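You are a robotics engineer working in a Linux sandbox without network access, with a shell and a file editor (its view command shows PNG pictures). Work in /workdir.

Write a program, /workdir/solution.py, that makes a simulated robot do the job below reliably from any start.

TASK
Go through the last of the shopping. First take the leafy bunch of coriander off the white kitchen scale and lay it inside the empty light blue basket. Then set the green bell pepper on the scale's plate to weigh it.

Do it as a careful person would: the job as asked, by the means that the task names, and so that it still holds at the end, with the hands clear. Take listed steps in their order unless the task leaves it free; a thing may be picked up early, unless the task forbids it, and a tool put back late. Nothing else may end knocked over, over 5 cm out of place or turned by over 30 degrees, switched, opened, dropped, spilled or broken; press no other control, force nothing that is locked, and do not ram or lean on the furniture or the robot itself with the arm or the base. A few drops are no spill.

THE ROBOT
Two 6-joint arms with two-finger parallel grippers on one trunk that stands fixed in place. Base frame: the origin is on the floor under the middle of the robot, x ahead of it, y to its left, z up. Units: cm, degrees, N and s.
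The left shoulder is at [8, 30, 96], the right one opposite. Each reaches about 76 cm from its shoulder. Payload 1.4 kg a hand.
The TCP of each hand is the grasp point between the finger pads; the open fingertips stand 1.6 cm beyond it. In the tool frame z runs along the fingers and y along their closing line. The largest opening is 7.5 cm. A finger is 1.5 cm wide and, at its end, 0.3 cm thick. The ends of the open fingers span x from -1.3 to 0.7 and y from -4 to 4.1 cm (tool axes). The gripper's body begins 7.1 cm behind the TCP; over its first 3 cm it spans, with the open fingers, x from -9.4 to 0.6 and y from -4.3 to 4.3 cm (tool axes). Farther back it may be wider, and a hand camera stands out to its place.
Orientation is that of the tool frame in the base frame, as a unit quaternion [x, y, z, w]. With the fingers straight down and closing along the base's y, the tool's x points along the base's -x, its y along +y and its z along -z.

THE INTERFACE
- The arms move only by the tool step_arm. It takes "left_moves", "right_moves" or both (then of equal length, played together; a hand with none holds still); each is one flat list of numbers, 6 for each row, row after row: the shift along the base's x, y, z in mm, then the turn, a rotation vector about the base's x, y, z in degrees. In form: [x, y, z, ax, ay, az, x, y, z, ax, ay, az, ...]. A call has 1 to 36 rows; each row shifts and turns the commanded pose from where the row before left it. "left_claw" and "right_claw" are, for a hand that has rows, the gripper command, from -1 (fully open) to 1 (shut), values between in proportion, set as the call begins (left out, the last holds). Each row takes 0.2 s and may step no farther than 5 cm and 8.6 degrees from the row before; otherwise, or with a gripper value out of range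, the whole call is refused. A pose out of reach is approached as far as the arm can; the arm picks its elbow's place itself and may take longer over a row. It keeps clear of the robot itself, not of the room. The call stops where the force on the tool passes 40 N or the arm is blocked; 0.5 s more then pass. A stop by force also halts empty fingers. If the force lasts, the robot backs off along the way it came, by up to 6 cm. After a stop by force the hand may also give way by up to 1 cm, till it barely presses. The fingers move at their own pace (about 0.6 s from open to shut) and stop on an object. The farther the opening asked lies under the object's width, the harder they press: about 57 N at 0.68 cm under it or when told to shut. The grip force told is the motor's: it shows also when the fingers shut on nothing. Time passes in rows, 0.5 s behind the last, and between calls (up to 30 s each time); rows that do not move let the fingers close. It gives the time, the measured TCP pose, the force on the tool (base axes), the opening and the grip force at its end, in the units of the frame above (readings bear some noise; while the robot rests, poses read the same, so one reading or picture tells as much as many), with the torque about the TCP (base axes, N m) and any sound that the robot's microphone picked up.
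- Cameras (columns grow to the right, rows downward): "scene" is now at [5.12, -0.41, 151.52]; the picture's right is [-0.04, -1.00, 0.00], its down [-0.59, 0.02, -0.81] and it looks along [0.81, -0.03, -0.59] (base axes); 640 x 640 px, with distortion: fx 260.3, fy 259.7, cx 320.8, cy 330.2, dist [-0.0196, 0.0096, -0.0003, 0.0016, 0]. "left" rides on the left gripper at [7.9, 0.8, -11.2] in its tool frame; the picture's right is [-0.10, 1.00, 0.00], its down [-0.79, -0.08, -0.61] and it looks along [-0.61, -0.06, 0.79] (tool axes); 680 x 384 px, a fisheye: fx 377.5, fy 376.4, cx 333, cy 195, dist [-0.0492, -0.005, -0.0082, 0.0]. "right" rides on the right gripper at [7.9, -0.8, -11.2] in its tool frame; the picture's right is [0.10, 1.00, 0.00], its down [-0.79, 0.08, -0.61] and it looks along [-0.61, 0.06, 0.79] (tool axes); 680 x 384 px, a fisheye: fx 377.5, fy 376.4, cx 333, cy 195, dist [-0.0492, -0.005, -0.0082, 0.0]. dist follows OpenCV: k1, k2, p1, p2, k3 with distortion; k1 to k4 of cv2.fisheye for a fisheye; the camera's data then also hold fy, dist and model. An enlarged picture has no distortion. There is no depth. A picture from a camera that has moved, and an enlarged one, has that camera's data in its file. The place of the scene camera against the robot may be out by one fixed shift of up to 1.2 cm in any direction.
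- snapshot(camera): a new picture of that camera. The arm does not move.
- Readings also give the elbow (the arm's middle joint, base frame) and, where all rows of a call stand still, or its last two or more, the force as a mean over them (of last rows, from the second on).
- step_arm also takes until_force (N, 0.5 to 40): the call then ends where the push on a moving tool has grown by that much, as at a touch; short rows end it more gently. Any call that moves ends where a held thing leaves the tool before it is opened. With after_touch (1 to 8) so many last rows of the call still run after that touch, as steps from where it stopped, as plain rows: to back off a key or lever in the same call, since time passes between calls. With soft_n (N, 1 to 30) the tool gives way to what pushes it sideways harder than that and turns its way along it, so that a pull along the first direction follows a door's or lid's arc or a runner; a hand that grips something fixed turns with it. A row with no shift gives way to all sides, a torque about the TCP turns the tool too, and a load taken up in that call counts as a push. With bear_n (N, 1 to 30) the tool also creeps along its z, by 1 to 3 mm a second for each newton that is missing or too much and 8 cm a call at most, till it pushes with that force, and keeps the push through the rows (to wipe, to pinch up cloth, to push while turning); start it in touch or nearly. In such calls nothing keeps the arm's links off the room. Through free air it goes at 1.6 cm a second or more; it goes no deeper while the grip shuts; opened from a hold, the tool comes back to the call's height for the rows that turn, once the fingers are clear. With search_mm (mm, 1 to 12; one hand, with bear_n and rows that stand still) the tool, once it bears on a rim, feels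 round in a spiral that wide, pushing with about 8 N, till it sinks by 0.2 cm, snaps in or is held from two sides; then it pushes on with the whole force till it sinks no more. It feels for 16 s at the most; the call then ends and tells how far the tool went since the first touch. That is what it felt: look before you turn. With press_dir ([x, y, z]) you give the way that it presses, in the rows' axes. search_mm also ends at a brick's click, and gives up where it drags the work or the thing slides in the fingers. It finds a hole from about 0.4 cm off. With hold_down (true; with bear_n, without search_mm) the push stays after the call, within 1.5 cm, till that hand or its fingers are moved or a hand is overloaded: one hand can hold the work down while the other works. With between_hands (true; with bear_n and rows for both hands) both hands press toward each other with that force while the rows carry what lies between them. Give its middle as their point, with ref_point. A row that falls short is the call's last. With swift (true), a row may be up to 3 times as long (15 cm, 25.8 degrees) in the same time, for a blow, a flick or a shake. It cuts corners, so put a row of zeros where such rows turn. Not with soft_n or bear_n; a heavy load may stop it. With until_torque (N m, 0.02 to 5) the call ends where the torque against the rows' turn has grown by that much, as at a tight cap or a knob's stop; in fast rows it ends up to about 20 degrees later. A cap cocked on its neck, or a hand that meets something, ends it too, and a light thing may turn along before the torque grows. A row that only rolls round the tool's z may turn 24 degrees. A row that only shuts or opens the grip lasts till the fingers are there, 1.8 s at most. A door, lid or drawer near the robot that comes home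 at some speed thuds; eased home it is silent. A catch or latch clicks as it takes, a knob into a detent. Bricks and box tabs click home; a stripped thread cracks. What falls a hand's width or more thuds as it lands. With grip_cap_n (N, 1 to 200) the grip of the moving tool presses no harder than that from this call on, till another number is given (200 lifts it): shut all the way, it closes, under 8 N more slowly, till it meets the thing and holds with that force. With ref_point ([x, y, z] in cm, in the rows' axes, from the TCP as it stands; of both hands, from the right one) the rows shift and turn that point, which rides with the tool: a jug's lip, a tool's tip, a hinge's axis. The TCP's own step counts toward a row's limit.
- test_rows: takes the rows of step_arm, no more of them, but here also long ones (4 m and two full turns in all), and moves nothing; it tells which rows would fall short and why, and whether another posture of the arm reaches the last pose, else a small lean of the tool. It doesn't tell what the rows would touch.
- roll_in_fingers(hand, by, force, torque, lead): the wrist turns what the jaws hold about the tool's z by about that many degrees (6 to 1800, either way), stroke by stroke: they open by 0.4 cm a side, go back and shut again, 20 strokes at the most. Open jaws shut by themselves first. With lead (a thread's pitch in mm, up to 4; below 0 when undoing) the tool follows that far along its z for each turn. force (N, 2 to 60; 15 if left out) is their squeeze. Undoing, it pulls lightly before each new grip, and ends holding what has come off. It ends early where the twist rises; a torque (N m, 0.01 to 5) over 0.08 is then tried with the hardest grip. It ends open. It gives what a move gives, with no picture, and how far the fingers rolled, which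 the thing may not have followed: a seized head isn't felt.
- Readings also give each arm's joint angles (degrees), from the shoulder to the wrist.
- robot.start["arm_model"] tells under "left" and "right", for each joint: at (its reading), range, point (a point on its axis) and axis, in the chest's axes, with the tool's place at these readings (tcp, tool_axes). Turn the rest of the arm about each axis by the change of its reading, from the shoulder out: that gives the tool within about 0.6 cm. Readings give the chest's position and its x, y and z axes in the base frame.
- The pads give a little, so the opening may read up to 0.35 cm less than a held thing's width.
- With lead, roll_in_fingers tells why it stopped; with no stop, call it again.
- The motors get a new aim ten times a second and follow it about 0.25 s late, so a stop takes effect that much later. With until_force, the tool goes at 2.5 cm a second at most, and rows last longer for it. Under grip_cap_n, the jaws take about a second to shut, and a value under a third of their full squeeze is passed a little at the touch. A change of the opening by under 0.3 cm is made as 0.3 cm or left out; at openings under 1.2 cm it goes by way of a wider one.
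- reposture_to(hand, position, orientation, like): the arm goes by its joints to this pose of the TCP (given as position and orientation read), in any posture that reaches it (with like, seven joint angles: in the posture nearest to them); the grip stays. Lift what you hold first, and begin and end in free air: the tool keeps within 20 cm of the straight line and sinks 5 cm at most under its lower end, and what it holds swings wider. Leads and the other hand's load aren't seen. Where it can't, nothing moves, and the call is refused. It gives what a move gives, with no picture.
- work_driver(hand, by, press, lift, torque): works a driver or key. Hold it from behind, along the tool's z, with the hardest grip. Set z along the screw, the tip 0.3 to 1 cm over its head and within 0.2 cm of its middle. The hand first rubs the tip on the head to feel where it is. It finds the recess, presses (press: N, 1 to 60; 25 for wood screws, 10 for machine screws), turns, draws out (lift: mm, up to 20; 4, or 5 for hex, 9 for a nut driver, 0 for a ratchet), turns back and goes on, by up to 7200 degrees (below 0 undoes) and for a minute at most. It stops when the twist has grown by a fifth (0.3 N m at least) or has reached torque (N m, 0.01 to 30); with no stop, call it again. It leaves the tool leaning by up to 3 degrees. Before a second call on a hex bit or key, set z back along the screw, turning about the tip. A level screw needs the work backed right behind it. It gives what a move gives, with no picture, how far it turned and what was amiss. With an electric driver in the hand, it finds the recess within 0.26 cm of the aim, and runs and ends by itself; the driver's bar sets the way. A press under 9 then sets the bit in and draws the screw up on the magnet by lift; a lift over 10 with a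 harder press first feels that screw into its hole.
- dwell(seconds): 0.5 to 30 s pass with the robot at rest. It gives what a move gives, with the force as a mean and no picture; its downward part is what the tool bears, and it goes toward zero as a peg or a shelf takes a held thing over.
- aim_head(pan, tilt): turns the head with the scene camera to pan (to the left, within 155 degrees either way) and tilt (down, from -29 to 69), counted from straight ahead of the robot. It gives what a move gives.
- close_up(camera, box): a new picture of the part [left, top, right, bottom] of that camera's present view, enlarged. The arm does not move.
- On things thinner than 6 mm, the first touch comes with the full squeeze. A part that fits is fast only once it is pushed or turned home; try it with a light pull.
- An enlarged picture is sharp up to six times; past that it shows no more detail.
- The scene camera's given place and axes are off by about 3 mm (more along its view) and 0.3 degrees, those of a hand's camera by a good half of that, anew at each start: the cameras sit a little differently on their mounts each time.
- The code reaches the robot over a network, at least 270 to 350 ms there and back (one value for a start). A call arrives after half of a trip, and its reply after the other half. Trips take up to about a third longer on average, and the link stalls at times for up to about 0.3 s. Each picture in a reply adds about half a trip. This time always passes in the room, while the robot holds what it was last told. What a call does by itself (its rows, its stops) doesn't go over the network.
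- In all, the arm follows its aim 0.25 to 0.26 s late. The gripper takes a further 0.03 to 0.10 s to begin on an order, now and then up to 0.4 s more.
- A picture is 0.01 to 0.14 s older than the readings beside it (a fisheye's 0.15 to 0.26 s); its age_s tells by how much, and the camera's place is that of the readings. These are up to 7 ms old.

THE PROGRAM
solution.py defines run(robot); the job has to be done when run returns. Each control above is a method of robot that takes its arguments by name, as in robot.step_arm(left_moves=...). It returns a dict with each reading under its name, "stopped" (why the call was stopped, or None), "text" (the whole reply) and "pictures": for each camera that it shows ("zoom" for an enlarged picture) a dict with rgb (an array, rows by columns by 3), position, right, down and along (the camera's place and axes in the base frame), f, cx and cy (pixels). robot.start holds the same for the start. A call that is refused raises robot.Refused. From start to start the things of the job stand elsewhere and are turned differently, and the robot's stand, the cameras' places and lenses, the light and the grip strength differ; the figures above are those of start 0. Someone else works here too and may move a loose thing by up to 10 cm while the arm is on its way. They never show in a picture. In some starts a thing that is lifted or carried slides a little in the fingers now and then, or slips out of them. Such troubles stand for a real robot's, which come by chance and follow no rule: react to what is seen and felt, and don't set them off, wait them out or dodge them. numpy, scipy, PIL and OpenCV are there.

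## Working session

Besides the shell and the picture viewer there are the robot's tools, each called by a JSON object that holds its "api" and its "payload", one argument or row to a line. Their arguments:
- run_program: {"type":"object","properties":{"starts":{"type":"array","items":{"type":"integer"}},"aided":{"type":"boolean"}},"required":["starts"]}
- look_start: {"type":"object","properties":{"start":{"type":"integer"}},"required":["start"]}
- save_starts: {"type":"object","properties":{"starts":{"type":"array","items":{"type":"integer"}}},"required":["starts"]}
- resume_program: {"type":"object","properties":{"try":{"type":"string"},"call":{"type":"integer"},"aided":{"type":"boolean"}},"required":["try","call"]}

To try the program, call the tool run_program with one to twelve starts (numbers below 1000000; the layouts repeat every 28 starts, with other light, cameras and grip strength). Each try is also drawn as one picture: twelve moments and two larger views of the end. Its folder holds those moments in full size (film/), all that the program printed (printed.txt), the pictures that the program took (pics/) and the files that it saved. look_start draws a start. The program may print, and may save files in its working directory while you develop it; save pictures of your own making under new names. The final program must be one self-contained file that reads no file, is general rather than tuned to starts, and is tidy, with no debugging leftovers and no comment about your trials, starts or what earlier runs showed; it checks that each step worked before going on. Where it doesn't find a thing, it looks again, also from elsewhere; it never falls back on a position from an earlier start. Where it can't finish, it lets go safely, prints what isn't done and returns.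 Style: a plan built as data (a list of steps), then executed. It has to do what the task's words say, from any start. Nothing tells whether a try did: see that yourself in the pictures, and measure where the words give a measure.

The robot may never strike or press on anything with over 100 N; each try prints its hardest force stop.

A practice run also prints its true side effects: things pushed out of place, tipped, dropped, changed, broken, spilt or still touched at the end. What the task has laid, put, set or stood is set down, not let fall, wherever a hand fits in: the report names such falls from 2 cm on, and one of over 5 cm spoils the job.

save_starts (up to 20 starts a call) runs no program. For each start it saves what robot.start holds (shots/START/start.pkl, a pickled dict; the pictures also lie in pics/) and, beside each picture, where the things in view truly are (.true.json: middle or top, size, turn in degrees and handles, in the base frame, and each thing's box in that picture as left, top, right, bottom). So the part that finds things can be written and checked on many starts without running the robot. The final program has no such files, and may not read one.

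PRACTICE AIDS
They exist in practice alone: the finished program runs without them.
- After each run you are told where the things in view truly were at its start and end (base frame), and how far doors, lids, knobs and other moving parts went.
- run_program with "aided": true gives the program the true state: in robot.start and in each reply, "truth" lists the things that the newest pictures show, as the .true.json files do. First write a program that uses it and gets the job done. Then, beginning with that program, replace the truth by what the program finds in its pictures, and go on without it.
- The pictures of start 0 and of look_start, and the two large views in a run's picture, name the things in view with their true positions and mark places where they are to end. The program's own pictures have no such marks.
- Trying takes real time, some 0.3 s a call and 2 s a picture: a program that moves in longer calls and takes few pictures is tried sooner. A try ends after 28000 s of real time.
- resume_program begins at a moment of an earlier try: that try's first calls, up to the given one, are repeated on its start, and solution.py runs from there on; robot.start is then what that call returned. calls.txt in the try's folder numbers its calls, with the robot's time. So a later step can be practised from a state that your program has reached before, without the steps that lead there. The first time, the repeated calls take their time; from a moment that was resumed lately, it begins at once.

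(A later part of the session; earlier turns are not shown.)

View /workdir/view/a.png

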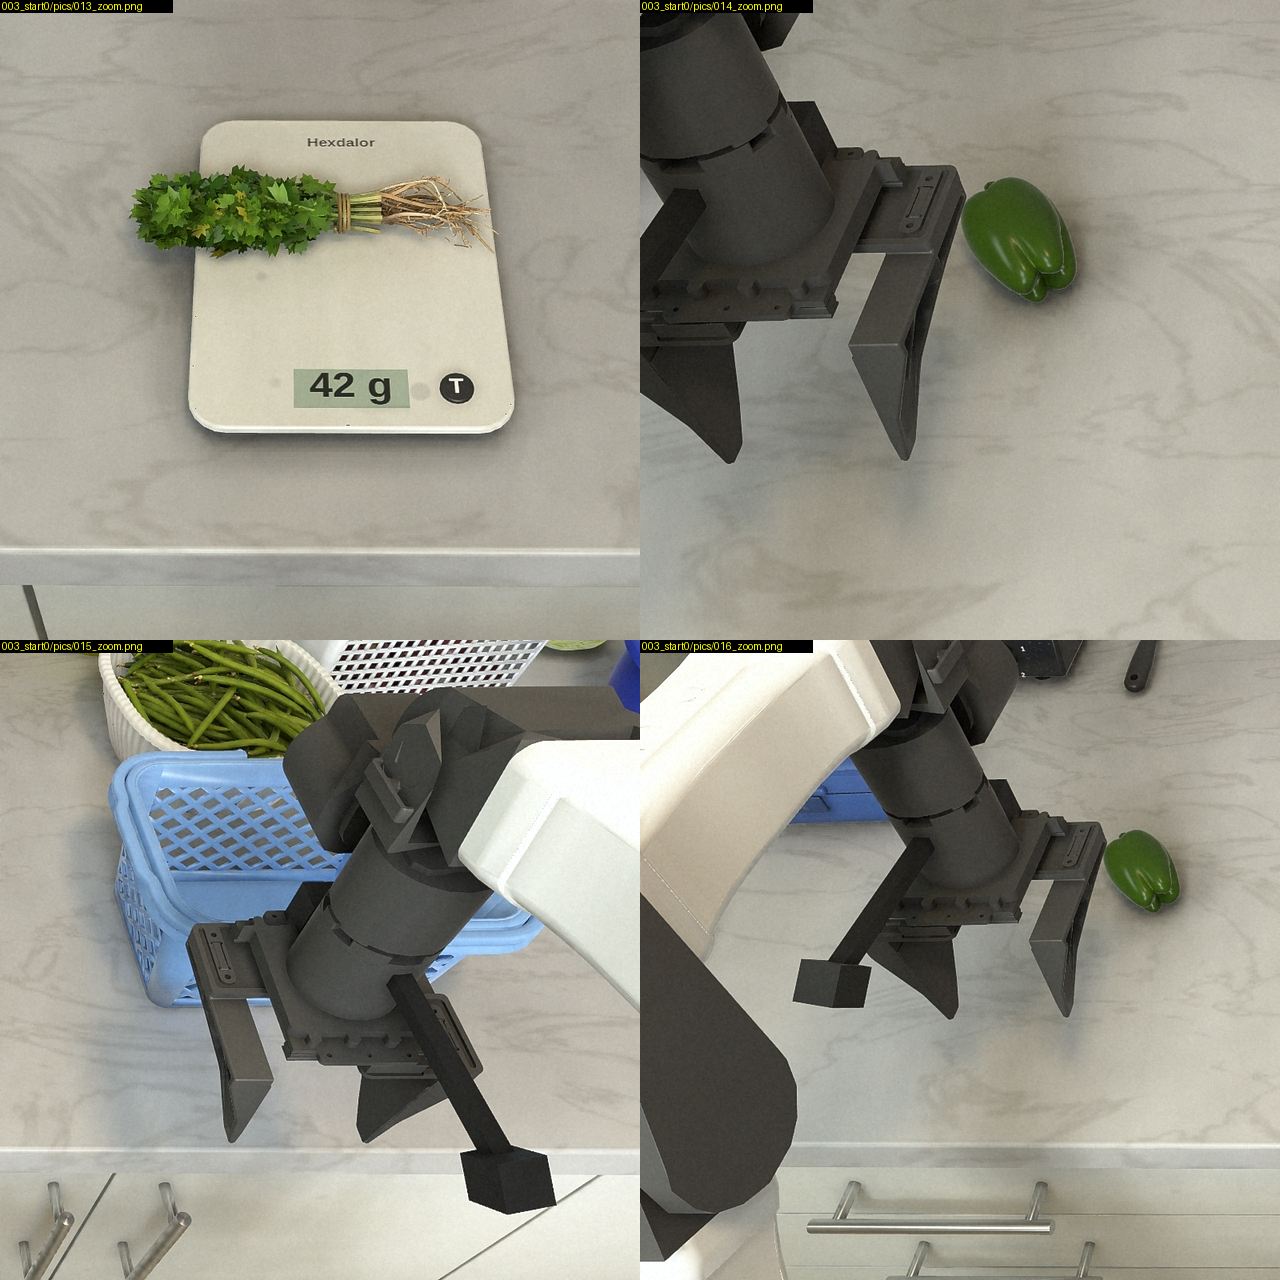

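```bash
cd /workdir; cat > lib0.py <<'E'
import numpy as np, pickle
from scipy.spatial.transform import Rotation as Rot
np.set_printoptions(precision=2,suppress=True,linewidth=160)
SIDE={'left':1,'right':-1}
L1=26.4;L2=np.hypot(24.5,6);DEL=np.arctan2(6,24.5);L3=7.4;L4=16.63;OFF=4.4
def ik(hand,p,R):
    p=np.asarray(p,float);x=R[...,0];z=R[...,2]
    W=p-L4*z-OFF*x-np.array([6,30*SIDE[hand],96])
    psi=np.arctan2(W[...,1],W[...,0]);c,s=np.cos(psi),np.sin(psi)
    r=np.hypot(W[...,0],W[...,1])-2
    zr=c*z[...,0]+s*z[...,1];zs=-s*z[...,0]+c*z[...,1]
    th=np.arctan2(zr,-z[...,2]);side=np.arcsin(np.clip(zs,-1,1))
    Pr=r-L3*np.sin(th);Ph=W[...,2]+L3*np.cos(th);D=np.hypot(Pr,Ph)
    b=np.arccos(np.clip((D*D-L1*L1-L2*L2)/(2*L1*L2),-1,1))
    j2=np.arctan2(Pr,Ph)-np.arctan2(L2*np.sin(b),L1+L2*np.cos(b))
    j4=b+DEL;j5=np.pi-th-j2-j4
    x0=np.stack([-np.cos(th)*c,-np.cos(th)*s,-np.sin(th)],-1)
    roll=np.arctan2((np.cross(x0,x)*z).sum(-1),(x0*x).sum(-1))
    return np.degrees(np.stack([psi,j2,j4,j5,side,roll],-1)),L1+L2-D
def fk(hand,q):
    psi,j2,j4,j5,side,roll=np.radians(q)
    th=np.pi-j2-j4-j5
    R=(Rot.from_euler('z',psi)*Rot.from_euler('y',-th)*Rot.from_euler('x',side)*Rot.from_euler('y',np.pi)*Rot.from_euler('z',roll)).as_matrix()
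    r=2+L1*np.sin(j2)+L2*np.sin(j2+j4-DEL)+L3*np.sin(th);h=L1*np.cos(j2)+L2*np.cos(j2+j4-DEL)-L3*np.cos(th)
    W=np.array([6+r*np.cos(psi),30*SIDE[hand]+r*np.sin(psi),96+h])
    return W+L4*R[:,2]+OFF*R[:,0],R
def pose(r,h): return np.array(r[h+'_position']),Rot.from_quat(r[h+'_orientation']).as_matrix()
def rows(poses):
    out=[]
    for (p0,R0),(p1,R1) in zip(poses,poses[1:]):
        out+=list((p1-p0)*10)+list(np.degrees(Rot.from_matrix(R1@R0.T).as_rotvec()))
    return [float(v) for v in out]
def jpath(hand,a,b,step=3,turn=6):
    qa=ik(hand,*a)[0];qb=ik(hand,*b)[0]
    for n in range(1,200):
        P=[a]+[fk(hand,qa+(qb-qa)*k/n) for k in range(1,n)]+[b]
        r=np.array(rows(P)).reshape(-1,6)
        if np.linalg.norm(r[:,:3],axis=1).max()<step*10 and np.linalg.norm(r[:,3:],axis=1).max()<turn: return P
if __name__=='__main__':
    for st in [0,7,11]:
        s=pickle.load(open(f'shots/{st}/start.pkl','rb'))
        for h in SIDE:
            q,m=ik(h,*pose(s,h));print(q,s[h+'_joint angles'],fk(h,q)[0]-pose(s,h)[0],np.abs(fk(h,q)[1]-pose(s,h)[1]).max())
    q=[20,30,70,40,25,60];print(ik('left',*fk('left',q)))
E
python3 lib0.py
cat > solution.py <<'E'
import sys; sys.path.insert(0,'/workdir')
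from lib0 import *
def run(robot):
    r=robot.start;log=[]
    cmd={h:pose(r,h) for h in SIDE}
    def go(h,t,claw=None,**k):
        nonlocal r
        P=jpath(h,cmd[h],t);rw=rows(P)
        for i in range(0,len(rw),216):
            r=robot.step_arm(**{h+'_moves':rw[i:i+216]},**({h+'_claw':claw} if claw is not None else {}),**k)
        cmd[h]=t;p,R=pose(r,h)
        print(h,'t',r['t'],'cmd',t[0],'err',p-t[0],np.degrees(Rot.from_matrix(R@t[1].T).as_rotvec()),'dq',ik(h,p,R)[0]-ik(h,*t)[0],'F',r[h+'_wrist_force'],r['stopped'],[v for k,v in r.items() if 'reach' in k])
    for h in SIDE: go(h,(cmd[h][0]+[0,0,10],cmd[h][1]))
    print('small steps')
    for d in [1,1,1,1,1,1,-1,-1,-1,-1,-1,-1]: go('left',(cmd['left'][0]+[d*.2,0,0],cmd['left'][1]))
    for d in [-1,-1,-1,-1,1,1,1,1]: go('left',(cmd['left'][0]+[0,0,d*.2],cmd['left'][1]))
    go('right',fk('right',[-50,-10,80,70,0,0]))
    r=robot.aim_head(pan=10,tilt=35)
    cam=np.array([5,0,151.])
    k=0
    for claw in [-1,1]:
      for roll in [-110,-90,-45,0,45,90]:
        # tool level with the line of sight square to its z
        p=np.array([48,8,116.]);v=(p-cam)/np.linalg.norm(p-cam)
        z=np.array([0.45,-0.85,-0.0]);z=z-v*(z@v);z/=np.linalg.norm(z)
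        x=v;R=np.stack([x,np.cross(z,x),z],1)@Rot.from_euler('z',roll,degrees=True).as_matrix()
        q,m=ik('left',p,R);print(roll,q,m)
        if abs(q[5])>116: continue
        go('left',(p,R),claw)
        r2=robot.close_up(camera='scene',box=[200,230,440,470])
        log.append((roll,claw,r,r2['pictures']['zoom']))
    pickle.dump(log,open('log.pkl','wb'))
E
```

```text
[ 0.24 26.68 93.27 59.59 -0.23  0.23] [-0.3, 26.7, 0.0, 93.2, 59.7, 89.7, -0.2] [0. 0. 0.] 2.220446049250313e-16
[  0.23   8.09 118.3   53.72  -0.34  -0.11] [0.2, 8.1, 0.0, 118.3, 53.7, 90.3, -0.1] [-0.  0.  0.] 2.220446049250313e-16
[ 0.24 26.03 92.08 61.08  0.34  0.24] [-0.3, 26.1, 0.0, 92.0, 61.2, 90.3, -0.2] [-0.  0. -0.] 6.938893903907228e-18
[-17.49  50.35  52.01  75.87  -0.29 -17.04] [-17.5, 50.4, 0.0, 52.0, 75.9, 90.3, -17.1] [-0.  0.  0.] 2.220446049250313e-16
[ 0.24  4.8  87.41 87.67  0.34  0.24] [-0.3, 4.8, 0.0, 87.4, 87.7, 90.3, -0.3] [0. 0. 0.] 4.0679265511656126e-16
[-36.22   1.33  90.63  87.63  -0.56 -35.88] [-36.2, 1.3, 0.0, 90.7, 87.6, 90.5, -36.0] [-0.  0. -0.] 1.997642502804542e-16
(array([20., 30., 70., 40., 25., 60.]), np.float64(6.090032488004098))
```

{"api": "run_program", "payload": {
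  "starts": [0]
}}

```text
start 0: the program ran to its end; ended at 66 s after 44 calls; force stops 0; side effects: none; picture: runs/004_start0/film.png
truly, at the start (base frame, cm): coriander bunch middle [55.0, -1.6, 89.5], turned -90.0 degrees; green pepper middle [62.7, 29.2, 88.6], turned 37.0 degrees; kitchen scale pan top [54.8, -4.1, 87.8], turned -90.0 degrees; kitchen scale tare button middle [44.4, -9.6, 87.9], slid to -0.0 (shut 0.0, open 0.2); right basket handle middle [55.9, -30.2, 98.6], turned to -0.0 degrees (shut 0.0, open 100.0); top left unit drawer middle [58.8, 43.5, 73.5], slid to 0.0 (shut 0.0, open 47.5); blue basket middle [56.1, -40.6, 92.5], turned 91.0 degrees; kitchen scale middle [53.0, -4.1, 86.9], turned -90.0 degrees; left basket handle middle [56.3, -51.0, 98.6], turned to -0.0 degrees (shut 0.0, open 100.0); second left unit drawer middle [58.8, 43.5, 60.1], slid to 0.0 (shut 0.0, open 47.5); measuring jug middle [53.0, 72.0, 93.2], turned 110.0 degrees; right middle cupboard door middle [38.9, -46.3, 48.5], turned to 0.0 degrees (shut 0.0, open 108.0); green bean middle [72.7, -41.7, 94.5], turned -103.0 degrees
truly, at the end (base frame, cm): coriander bunch middle [55.0, -1.6, 89.5], turned -90.0 degrees; green pepper middle [62.7, 29.2, 88.6], turned 37.0 degrees; kitchen scale pan top [54.8, -4.1, 87.8], turned -90.0 degrees; kitchen scale middle [53.0, -4.1, 86.9], turned -90.0 degrees; kitchen scale tare button middle [44.4, -9.6, 87.9], slid to -0.0 (shut 0.0, open 0.2); left basket handle middle [56.3, -51.0, 98.6], turned to -0.0 degrees (shut 0.0, open 100.0); blue basket middle [56.1, -40.6, 92.5], turned 91.0 degrees; right basket handle middle [55.9, -30.2, 98.6], turned to -0.0 degrees (shut 0.0,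 open 100.0)
truly, parts that move: kitchen scale tare button slides from 0 (shut) to 2 (open) mm: -0 at the start, -0 to -0 on the way, -0 at the end; right basket handle turns from 0 (shut) to 100 (open) degrees: -0 at the start, -0 to -0 on the way, -0 at the end; top left unit drawer slides from 0 (shut) to 475 (open) mm: 0 at the start, 0 to 0 on the way, 0 at the end; left basket handle turns from 0 (shut) to 100 (open) degrees: -0 at the start, -0 to -0 on the way, -0 at the end; second left unit drawer slides from 0 (shut) to 475 (open) mm: 0 at the start, 0 to 0 on the way, 0 at the end; right middle cupboard door turns from 0 (shut) to 108 (open) degrees: 0 at the start, 0 to 0 on the way, 0 at the end
 err [ 0.04 -0.01 -0.38] [-0.11  0.69 -0.  ] dq [ 0.03  0.72 -0.05  0.02 -0.11  0.03] F [-4.7, -1.3, -3.3] None []
right t 27.6 cmd [ 25.58 -53.33 114.78] err [-0.   -0.2  -0.35] [0.74 0.86 0.01] dq [-0.19  0.97 -0.45  0.6  -0.02 -0.27] F [0.3, 1.8, -4.2] None []
-110 [ -6.83  17.58 104.62 -52.38 -64.28 -77.51] 15.385269649111855
left t 35.0 cmd [ 48.   8. 116.] err [ 0.43  0.23 -0.19] [0.11 0.45 0.56] dq [ 0.34  0.45 -0.47  0.76  0.19  0.3 ] F [6.7, -1.6, 0.5] None []
-90 [ -7.2   14.76 105.5  -50.18 -63.94 -57.22] 15.669789591391002
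left t 37.2 cmd [ 48.   8. 116.] err [ 0.45  0.09 -0.24] [ 0.05 -0.03  0.05] dq [ 0.2   1.02 -0.77 -0.28 -0.16 -0.01] F [6.2, 0.8, -0.1] None []
-45 [ -9.09   7.77 111.37 -47.83 -62.16 -10.84] 17.6128215384067
left t 40.3 cmd [ 48.   8. 116.] err [ 0.26  0.08 -0.23] [ 0.27  0.48 -0.1 ] dq [ 0.2   0.57 -0.59  0.71 -0.35  0.18] F [7.2, 0.6, 0.6] None []
0 [-11.65   3.26 119.7  -50.22 -59.71  35.79] 20.519469045262362
left t 43.3 cmd [ 48.   8. 116.] err [ 0.33  0.18 -0.2 ] [ 0.12  0.6  -0.1 ] dq [ 0.43  0.67 -0.63  0.29 -0.52 -0.32] F [5.6, 0.8, 0.6] None []
45 [-13.17   4.71 125.78 -57.02 -58.26  81.64] 22.74736450217477
left t 46.3 cmd [ 48.   8. 116.] err [-0.11  0.31  0.5 ] [-0.31 -0.23  0.12] dq [ 0.4  -0.62 -0.04 -0.16 -0.19 -0.62] F [0.5, -0.1, 3.9] None []
90 [-12.47  11.47 125.68 -64.01 -58.94 126.26] 22.70860102921264
-110 [ -6.83  17.58 104.62 -52.38 -64.28 -77.51] 15.385269649111855
left t 53.1 cmd [ 48.   8. 116.] err [-0.22  0.01  0.03] [ 0.04  0.07 -0.13] dq [-0.01 -0.41  0.43  0.03 -0.12 -0.03] F [-5.4, -1.0, 0.7] None []
-90 [ -7.2   14.76 105.5  -50.18 -63.94 -57.22] 15.669789591391002
left t 55.3 cmd [ 48.   8. 116.] err [ 0.16  0.09 -0.1 ] [ 0.06  0.35 -0.32] dq [ 0.19  0.54 -0.55  0.05 -0.49 -0.35] F [4.5, -0.8, -0.1] None []
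-45 [ -9.09   7.77 111.37 -47.83 -62.16 -10.84] 17.6128215384067
left t 58.6 cmd [ 48.   8. 116.] err [ 0.2   0.11 -0.22] [ 0.09  0.51 -0.17] dq [ 0.25  0.55 -0.37  0.1  -0.4  -0.27] F [2.5, 0.8, -1.5] None []
0 [-11.65   3.26 119.7  -50.22 -59.71  35.79] 20.519469045262362
left t 61.7 cmd [ 48.   8. 116.] err [ 0.27  0.17 -0.05] [ 0.03  0.85 -0.02] dq [ 0.37  0.38 -0.73  0.77 -0.34 -0.49] F [3.3, 0.3, 0.7] None []
45 [-13.17   4.71 125.78 -57.02 -58.26  81.64] 22.74736450217477
left t 64.8 cmd [ 48.   8. 116.] err [-0.04  0.27  0.49] [-0.09 -0.1   0.2 ] dq [ 0.35 -0.69 -0.3   0.71 -0.13 -0.19] F [-0.1, 0.0, 0.4] None []
90 [-12.47  11.47 125.68 -64.01 -58.94 126.26] 22.70860102921264
```

```bash
cd /workdir; head -24 runs/004_start0/printed.txt | cut -c1-170; cat > grid.py <<'E'
from lib0 import *
import cv2
log=pickle.load(open('runs/004_start0/log.pkl','rb'))
def proj(c,P):
    d=np.asarray(P)-c['position'];z=d@c['along']
    return np.stack([c['cx']+c['f']*(d@c['right'])/z,c['cy']+c['f']*(d@c['down'])/z],-1)
ims=[]
for roll,claw,r,c in log:
    im=np.clip((c['rgb']/255.)**0.6*255,0,255).astype(np.uint8)[...,::-1].copy();p,R=pose(r,'left')
    if roll in(0,-90):
        for u in range(-10,11,2):
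            for z in range(-26,4,2):
                t=[0,u,z] if roll==0 else [u,0,z]
                x,y=proj(c,p+R@t);cv2.circle(im,(int(x),int(y)),3 if (u==0 or z%10==0) else 1,(0,0,255) if u>=0 else (255,0,0),-1)
    ims.append(im)
cv2.imwrite('view/a.png',np.vstack([np.hstack([ims[1],ims[3]]),np.hstack([ims[6],ims[8]])]))
cv2.imwrite('view/b.png',np.vstack([np.hstack([ims[2],ims[4]]),np.hstack([ims[7],ims[9]])]))
E
python3 grid.py
```

```text
left t 1.5 cmd [39.87 30.09 98.49] err [-0.15 -0.05 -0.64] [ 0.    1.15 -0.  ] dq [-0.08  0.66  0.71 -0.22  0.   -0.07] F [-0.9, 1.0, -3.8] None []
right t 3.2 cmd [ 30.55 -30.01  98.41] err [ 0.12  0.11 -0.37] [-0.    0.69 -0.  ] dq [ 0.21  0.89  0.   -0.21  0.    0.22] F [1.2, -0.7, -1.1] None []
small steps
left t 4.3 cmd [40.07 30.09 98.49] err [-0.17  0.08 -0.27] [-0.12  0.57  0.23] dq [ 0.2   0.1   0.57 -0.1  -0.11 -0.03] F [-6.5, -0.2, -3.7] None []
left t 5.3 cmd [40.27 30.09 98.49] err [-0.2   0.03  0.01] [-0.12  0.11  0.11] dq [ 0.11 -0.38  0.55 -0.05 -0.11 -0.01] F [-5.1, -0.7, -3.8] None []
left t 6.4 cmd [40.47 30.09 98.49] err [-0.16  0.02  0.25] [-0.   -0.34  0.12] dq [ 0.04 -0.7   0.39 -0.03 -0.   -0.07] F [-5.3, 0.5, -1.7] None []
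left t 7.4 cmd [40.67 30.09 98.49] err [-0.17  0.04  0.15] [-0.12 -0.11  0.11] dq [ 0.12 -0.51  0.39  0.01 -0.12  0.01] F [-5.8, 0.5, -3.3] None []
left t 8.5 cmd [40.87 30.09 98.49] err [-0.18  0.04  0.18] [-0.12 -0.23  0.11] dq [ 0.12 -0.65  0.51 -0.09 -0.12  0.01] F [-4.4, 0.0, -2.3] None []
left t 9.6 cmd [41.07 30.09 98.49] err [-0.14  0.03  0.17] [-0.12 -0.11  0.11] dq [ 0.11 -0.43  0.23  0.08 -0.12 -0.01] F [-9.3, 0.6, -3.4] None []
left t 10.6 cmd [40.87 30.09 98.49] err [0.1  0.05 0.19] [-0.12 -0.23  0.11] dq [ 0.13  0.08 -0.59  0.28 -0.12  0.02] F [-1.5, 0.2, 0.4] None []
left t 11.8 cmd [40.67 30.09 98.49] err [0.16 0.01 0.07] [-0.12  0.    0.11] dq [ 0.08  0.44 -0.8   0.37 -0.11 -0.04] F [2.2, -1.0, 1.7] None []
left t 12.9 cmd [40.47 30.09 98.49] err [ 0.06  0.   -0.29] [-0.12  0.8   0.11] dq [ 0.06  0.92 -0.55  0.43 -0.11 -0.05] F [7.0, -0.4, 2.1] None []
left t 13.9 cmd [40.27 30.09 98.49] err [ 0.16  0.04 -0.18] [-0.12  0.69  0.11] dq [ 0.12  1.08 -1.05  0.66 -0.11  0.01] F [5.7, 0.1, 1.6] None []
left t 14.9 cmd [40.07 30.09 98.49] err [ 0.1   0.05 -0.15] [-0.12  0.8   0.11] dq [ 0.13  1.05 -1.05  0.8  -0.11  0.02] F [4.0, -0.4, 2.1] None []
left t 16.0 cmd [39.87 30.09 98.49] err [ 0.1  -0.02 -0.21] [-0.12  0.8   0.11] dq [ 0.03  1.03 -0.87  0.64 -0.11 -0.08] F [6.2, 1.0, 2.0] None []
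left t 17.1 cmd [39.87 30.09 98.29] err [ 0.01  0.03 -0.16] [-0.12  0.8   0.11] dq [ 0.11  0.82 -0.67  0.66 -0.11 -0.01] F [5.4, 0.6, 1.8] None []
left t 18.2 cmd [39.87 30.09 98.09] err [ 0.05  0.04 -0.11] [-0.12  0.69  0.11] dq [ 0.12  0.81 -0.8   0.68 -0.11  0.01] F [4.2, -0.3, 2.1] None []
left t 19.3 cmd [39.87 30.09 97.89] err [ 0.11  0.04 -0.08] [-0.12  0.57  0.11] dq [ 0.12  0.85 -0.94  0.67 -0.11  0.01] F [3.6, 0.0, 2.2] None []
left t 20.3 cmd [39.87 30.09 97.69] err [ 0.09  0.05 -0.21] [-0.12  0.69  0.11] dq [ 0.14  0.89 -0.69  0.48 -0.11  0.02] F [1.6, -0.9, -0.2] None []
left t 21.4 cmd [39.87 30.09 97.89] err [ 0.02  0.04 -0.38] [-0.12  0.69  0.11] dq [ 0.12  0.69 -0.01  0.01 -0.11  0.01] F [2.8, -0.2, 0.4] None []
left t 22.4 cmd [39.87 30.09 98.09] err [-0.13 -0.01 -0.47] [-0.11  1.03 -0.  ] dq [ 0.03  0.65  0.32  0.06 -0.11  0.04] F [-2.0, -0.4, -2.4] None []
left t 23.5 cmd [39.87 30.09 98.29] err [-0.11  0.02 -0.49] [-0.12  0.92  0.11] dq [ 0.09  0.57  0.46 -0.11 -0.11 -0.02] F [0.7, 1.1, -1.7] None []
left t 24.5 cmd [39.87 30.09 98.49] err [ 0.04 -0.01 -0.38] [-0.11  0.69 -0.  ] dq [ 0.03  0.72 -0.05  0.02 -0.11  0.03] F [-4.7, -1.3, -3.3] None []
right t 27.6 cmd [ 25.58 -53.33 114.78] err [-0.   -0.2  -0.35] [0.74 0.86 0.01] dq [-0.19  0.97 -0.45  0.6  -0.02 -0.27] F [0.3, 1.8, -4.2] None []
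```

View /workdir/view/a.png

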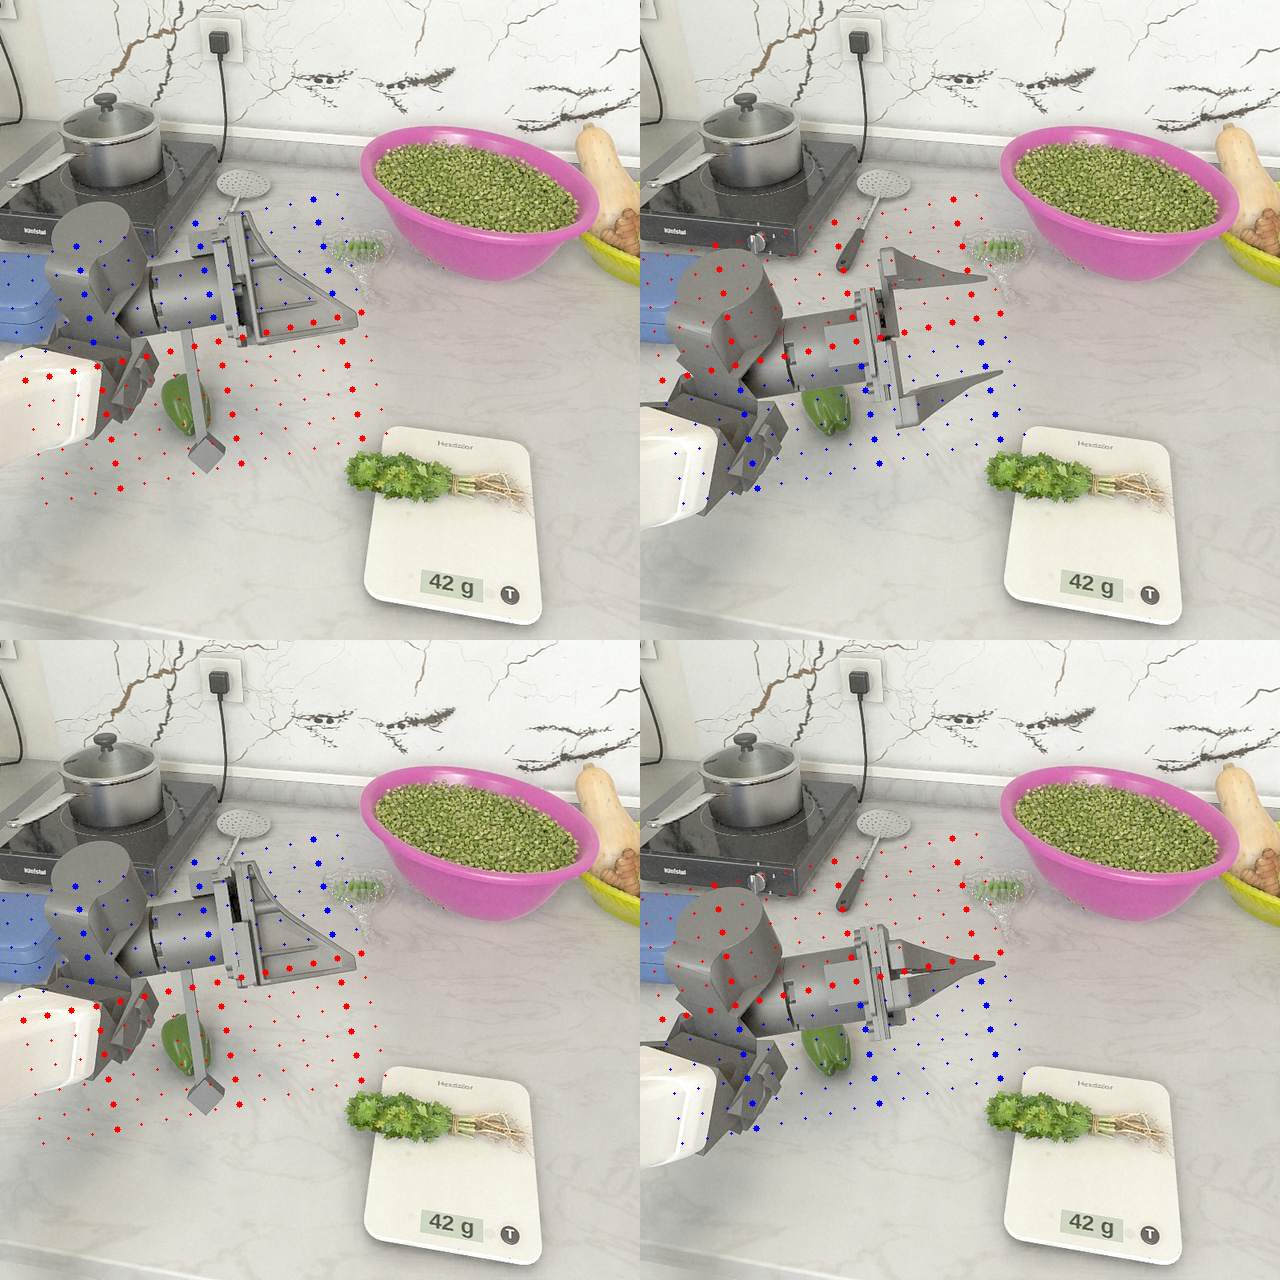

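View /workdir/view/b.png

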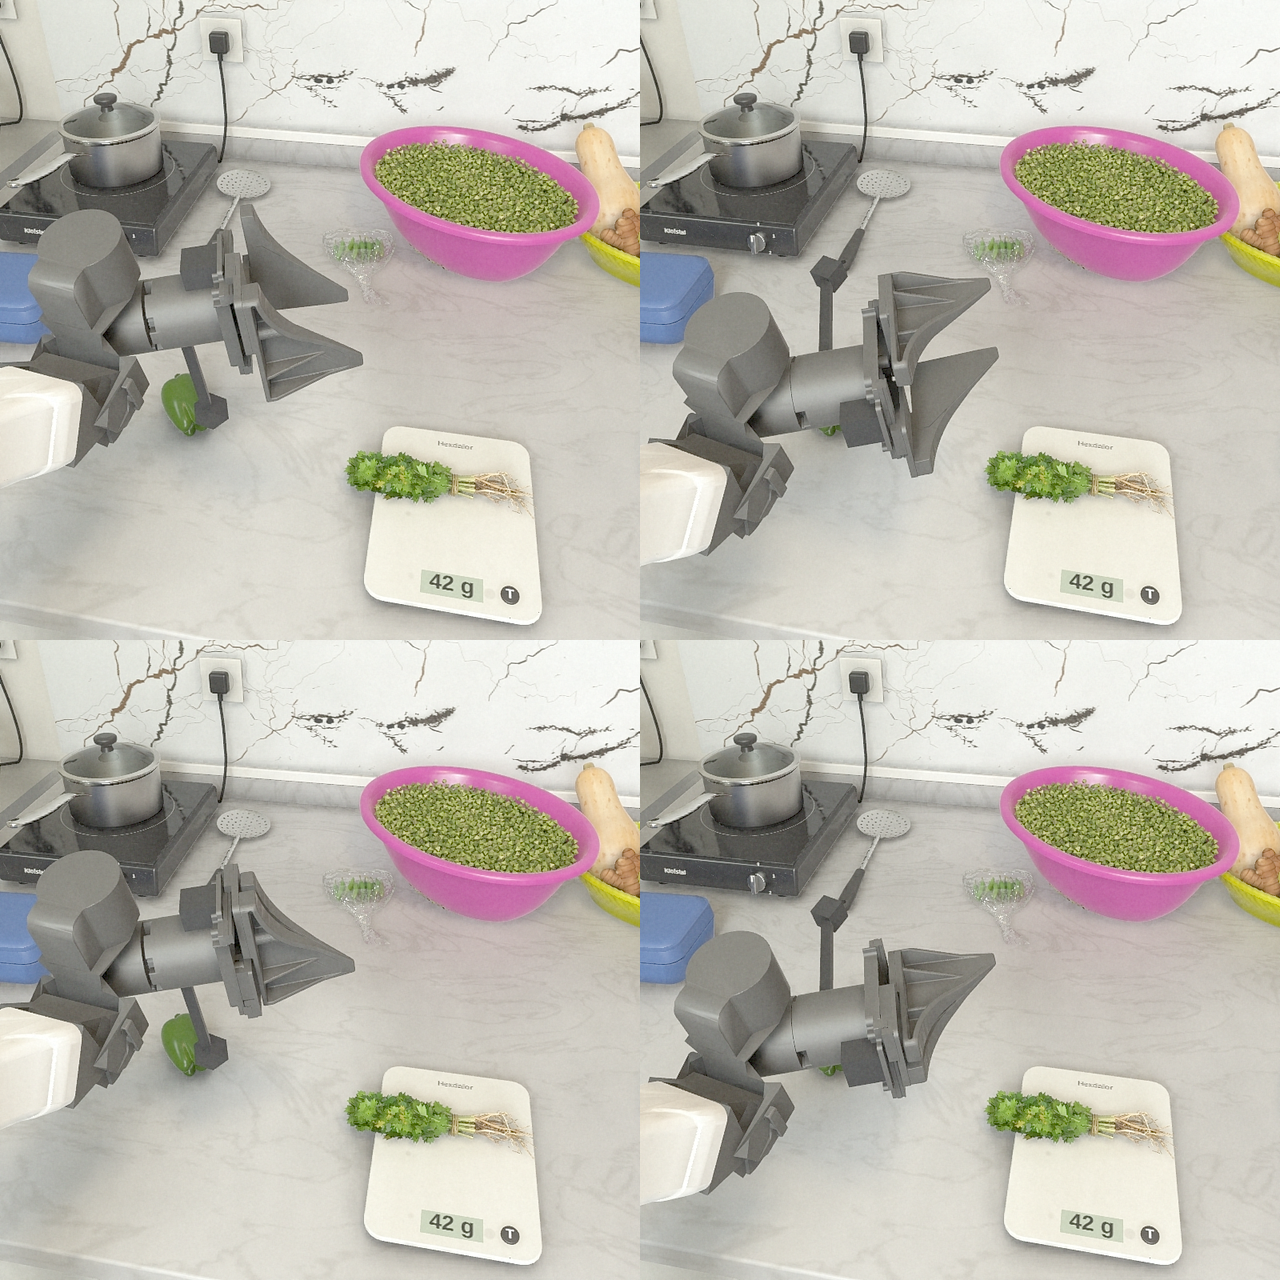

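```bash
cd /workdir; cat >> lib0.py <<'E'

def proj(c,P):
    d=np.asarray(P,float)-c['position'];z=d@c['along']
    return np.stack([c['cx']+c['f']*(d@c['right'])/z,c['cy']+c.get('fy',c['f'])*(d@c['down'])/z],-1)
def lift_path(h,a,ztop):
    p,R=a;P=[a];psi=np.radians(ik(h,p,R)[0][0]);ax=np.array([np.sin(psi),-np.cos(psi),0]);t=0
    while P[-1][0][2]<ztop:
        p=p+[0,0,1.5]
        while True:
            R2=Rot.from_rotvec(ax*np.radians(t)).as_matrix()@R;q,m=ik(h,p,R2)
            if q[3]<84 and m>1: break
            t+=.5
        P.append((p,R2))
    return P
E
cat > solution.py <<'E'
import sys; sys.path.insert(0,'/workdir')
from lib0 import *
def run(robot):
    r=robot.start;log={}
    cmd={h:pose(r,h) for h in SIDE}
    robot.step_arm(left_moves=[0]*12,right_moves=[0]*12,left_claw=0.6,right_claw=0.6)
    for h in SIDE:
        P=lift_path(h,cmd[h],108)
        r=robot.step_arm(**{h+'_moves':rows(P)});cmd[h]=P[-1]
        P=jpath(h,cmd[h],fk(h,[55*SIDE[h],-15,85,70,0,0]))
        r=robot.step_arm(**{h+'_moves':rows(P)});cmd[h]=P[-1]
        print(r['stopped'],pose(r,h)[0],cmd[h][0])
    robot.aim_head(pan=0,tilt=48)
    r=robot.snapshot(camera='scene');c=r['pictures']['scene'];T={t['name']:t for t in r['truth']}
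    log['scene']=c;log['truth']=T
    for n,size in [('kitchen scale pan',38),('green pepper',24),('blue basket',50)]:
        t=T[n];P=np.array(t.get('centre',t.get('top')),float);P[2]=max(P[2],92.5) if 'basket' in n else P[2]
        u=proj(c,P);w=size/2*c['f']/((P-c['position'])@c['along'])
        u=np.clip(u,w,640-w)
        r=robot.close_up(camera='scene',box=[int(v) for v in (u[0]-w,u[1]-w,u[0]+w,u[1]+w)])
        log[n]=r['pictures']['zoom']
    pickle.dump(log,open('log.pkl','wb'))
E
cat > chk_lift.py <<'E'
from lib0 import *
import json,os
# clearance of the closed hand from the basket's outer rim while lifting
for i in range(28):
    if i==21: continue
    s=pickle.load(open(f'shots/{i}/start.pkl','rb'))
    T={}
    for c in ['scene','left','right']:
        for t in json.load(open(f'shots/{i}/pics/000_{c}.true.json'))['things']: T.setdefault(t['name'],t)
    b=T['blue basket'];c=np.array(b.get('centre',b.get('top')))[:2];a=np.radians(b['yaw']);M=np.array([[np.cos(a),-np.sin(a)],[np.sin(a),np.cos(a)]])
    pts=np.array([[x,y,z] for x in np.linspace(-9.4,.6,6) for y in(-4.4,0,4.4) for z in(-6,-9)]+[[x,y,1.6] for x in(-1,.6) for y in(-1,1)]+[[0.6,y,-3] for y in(-2.8,2.8)]+[[9+x,y,-11] for x in(-1.5,1.5) for y in(-2,2)])
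    best=[]
    for p,R in lift_path('right',pose(s,'right'),108):
        W=p+pts@R.T;W=W[W[:,2]<99.5]
        if not len(W): continue
        q=np.abs((W[:,:2]-c)@M)-[14.4-3,10.5-3];d=np.linalg.norm(np.maximum(q,0),axis=1)+np.minimum(q.max(1),0)-3
        best.append(np.abs(d+.8).min()-.8)
    print(i,np.round(min(best),1) if best else None,end=' | ')
E
python3 chk_lift.py
```

```text
0 5.4 | 1 8.6 | 2 4.9 | 3 5.8 | 4 2.6 | 5 4.4 | 6 1.7 | 7 1.1 | 8 1.2 | 9 1.8 | 10 0.4 | 11 None | 12 7.4 | 13 3.7 | 14 3.8 | 15 1.9 | 16 3.4 | 17 7.4 | 18 None | 19 0.9 | 20 5.1 | 22 5.3 | 23 1.2 | 24 1.3 | 25 3.5 | 26 2.0 | 27 3.3 | 
```

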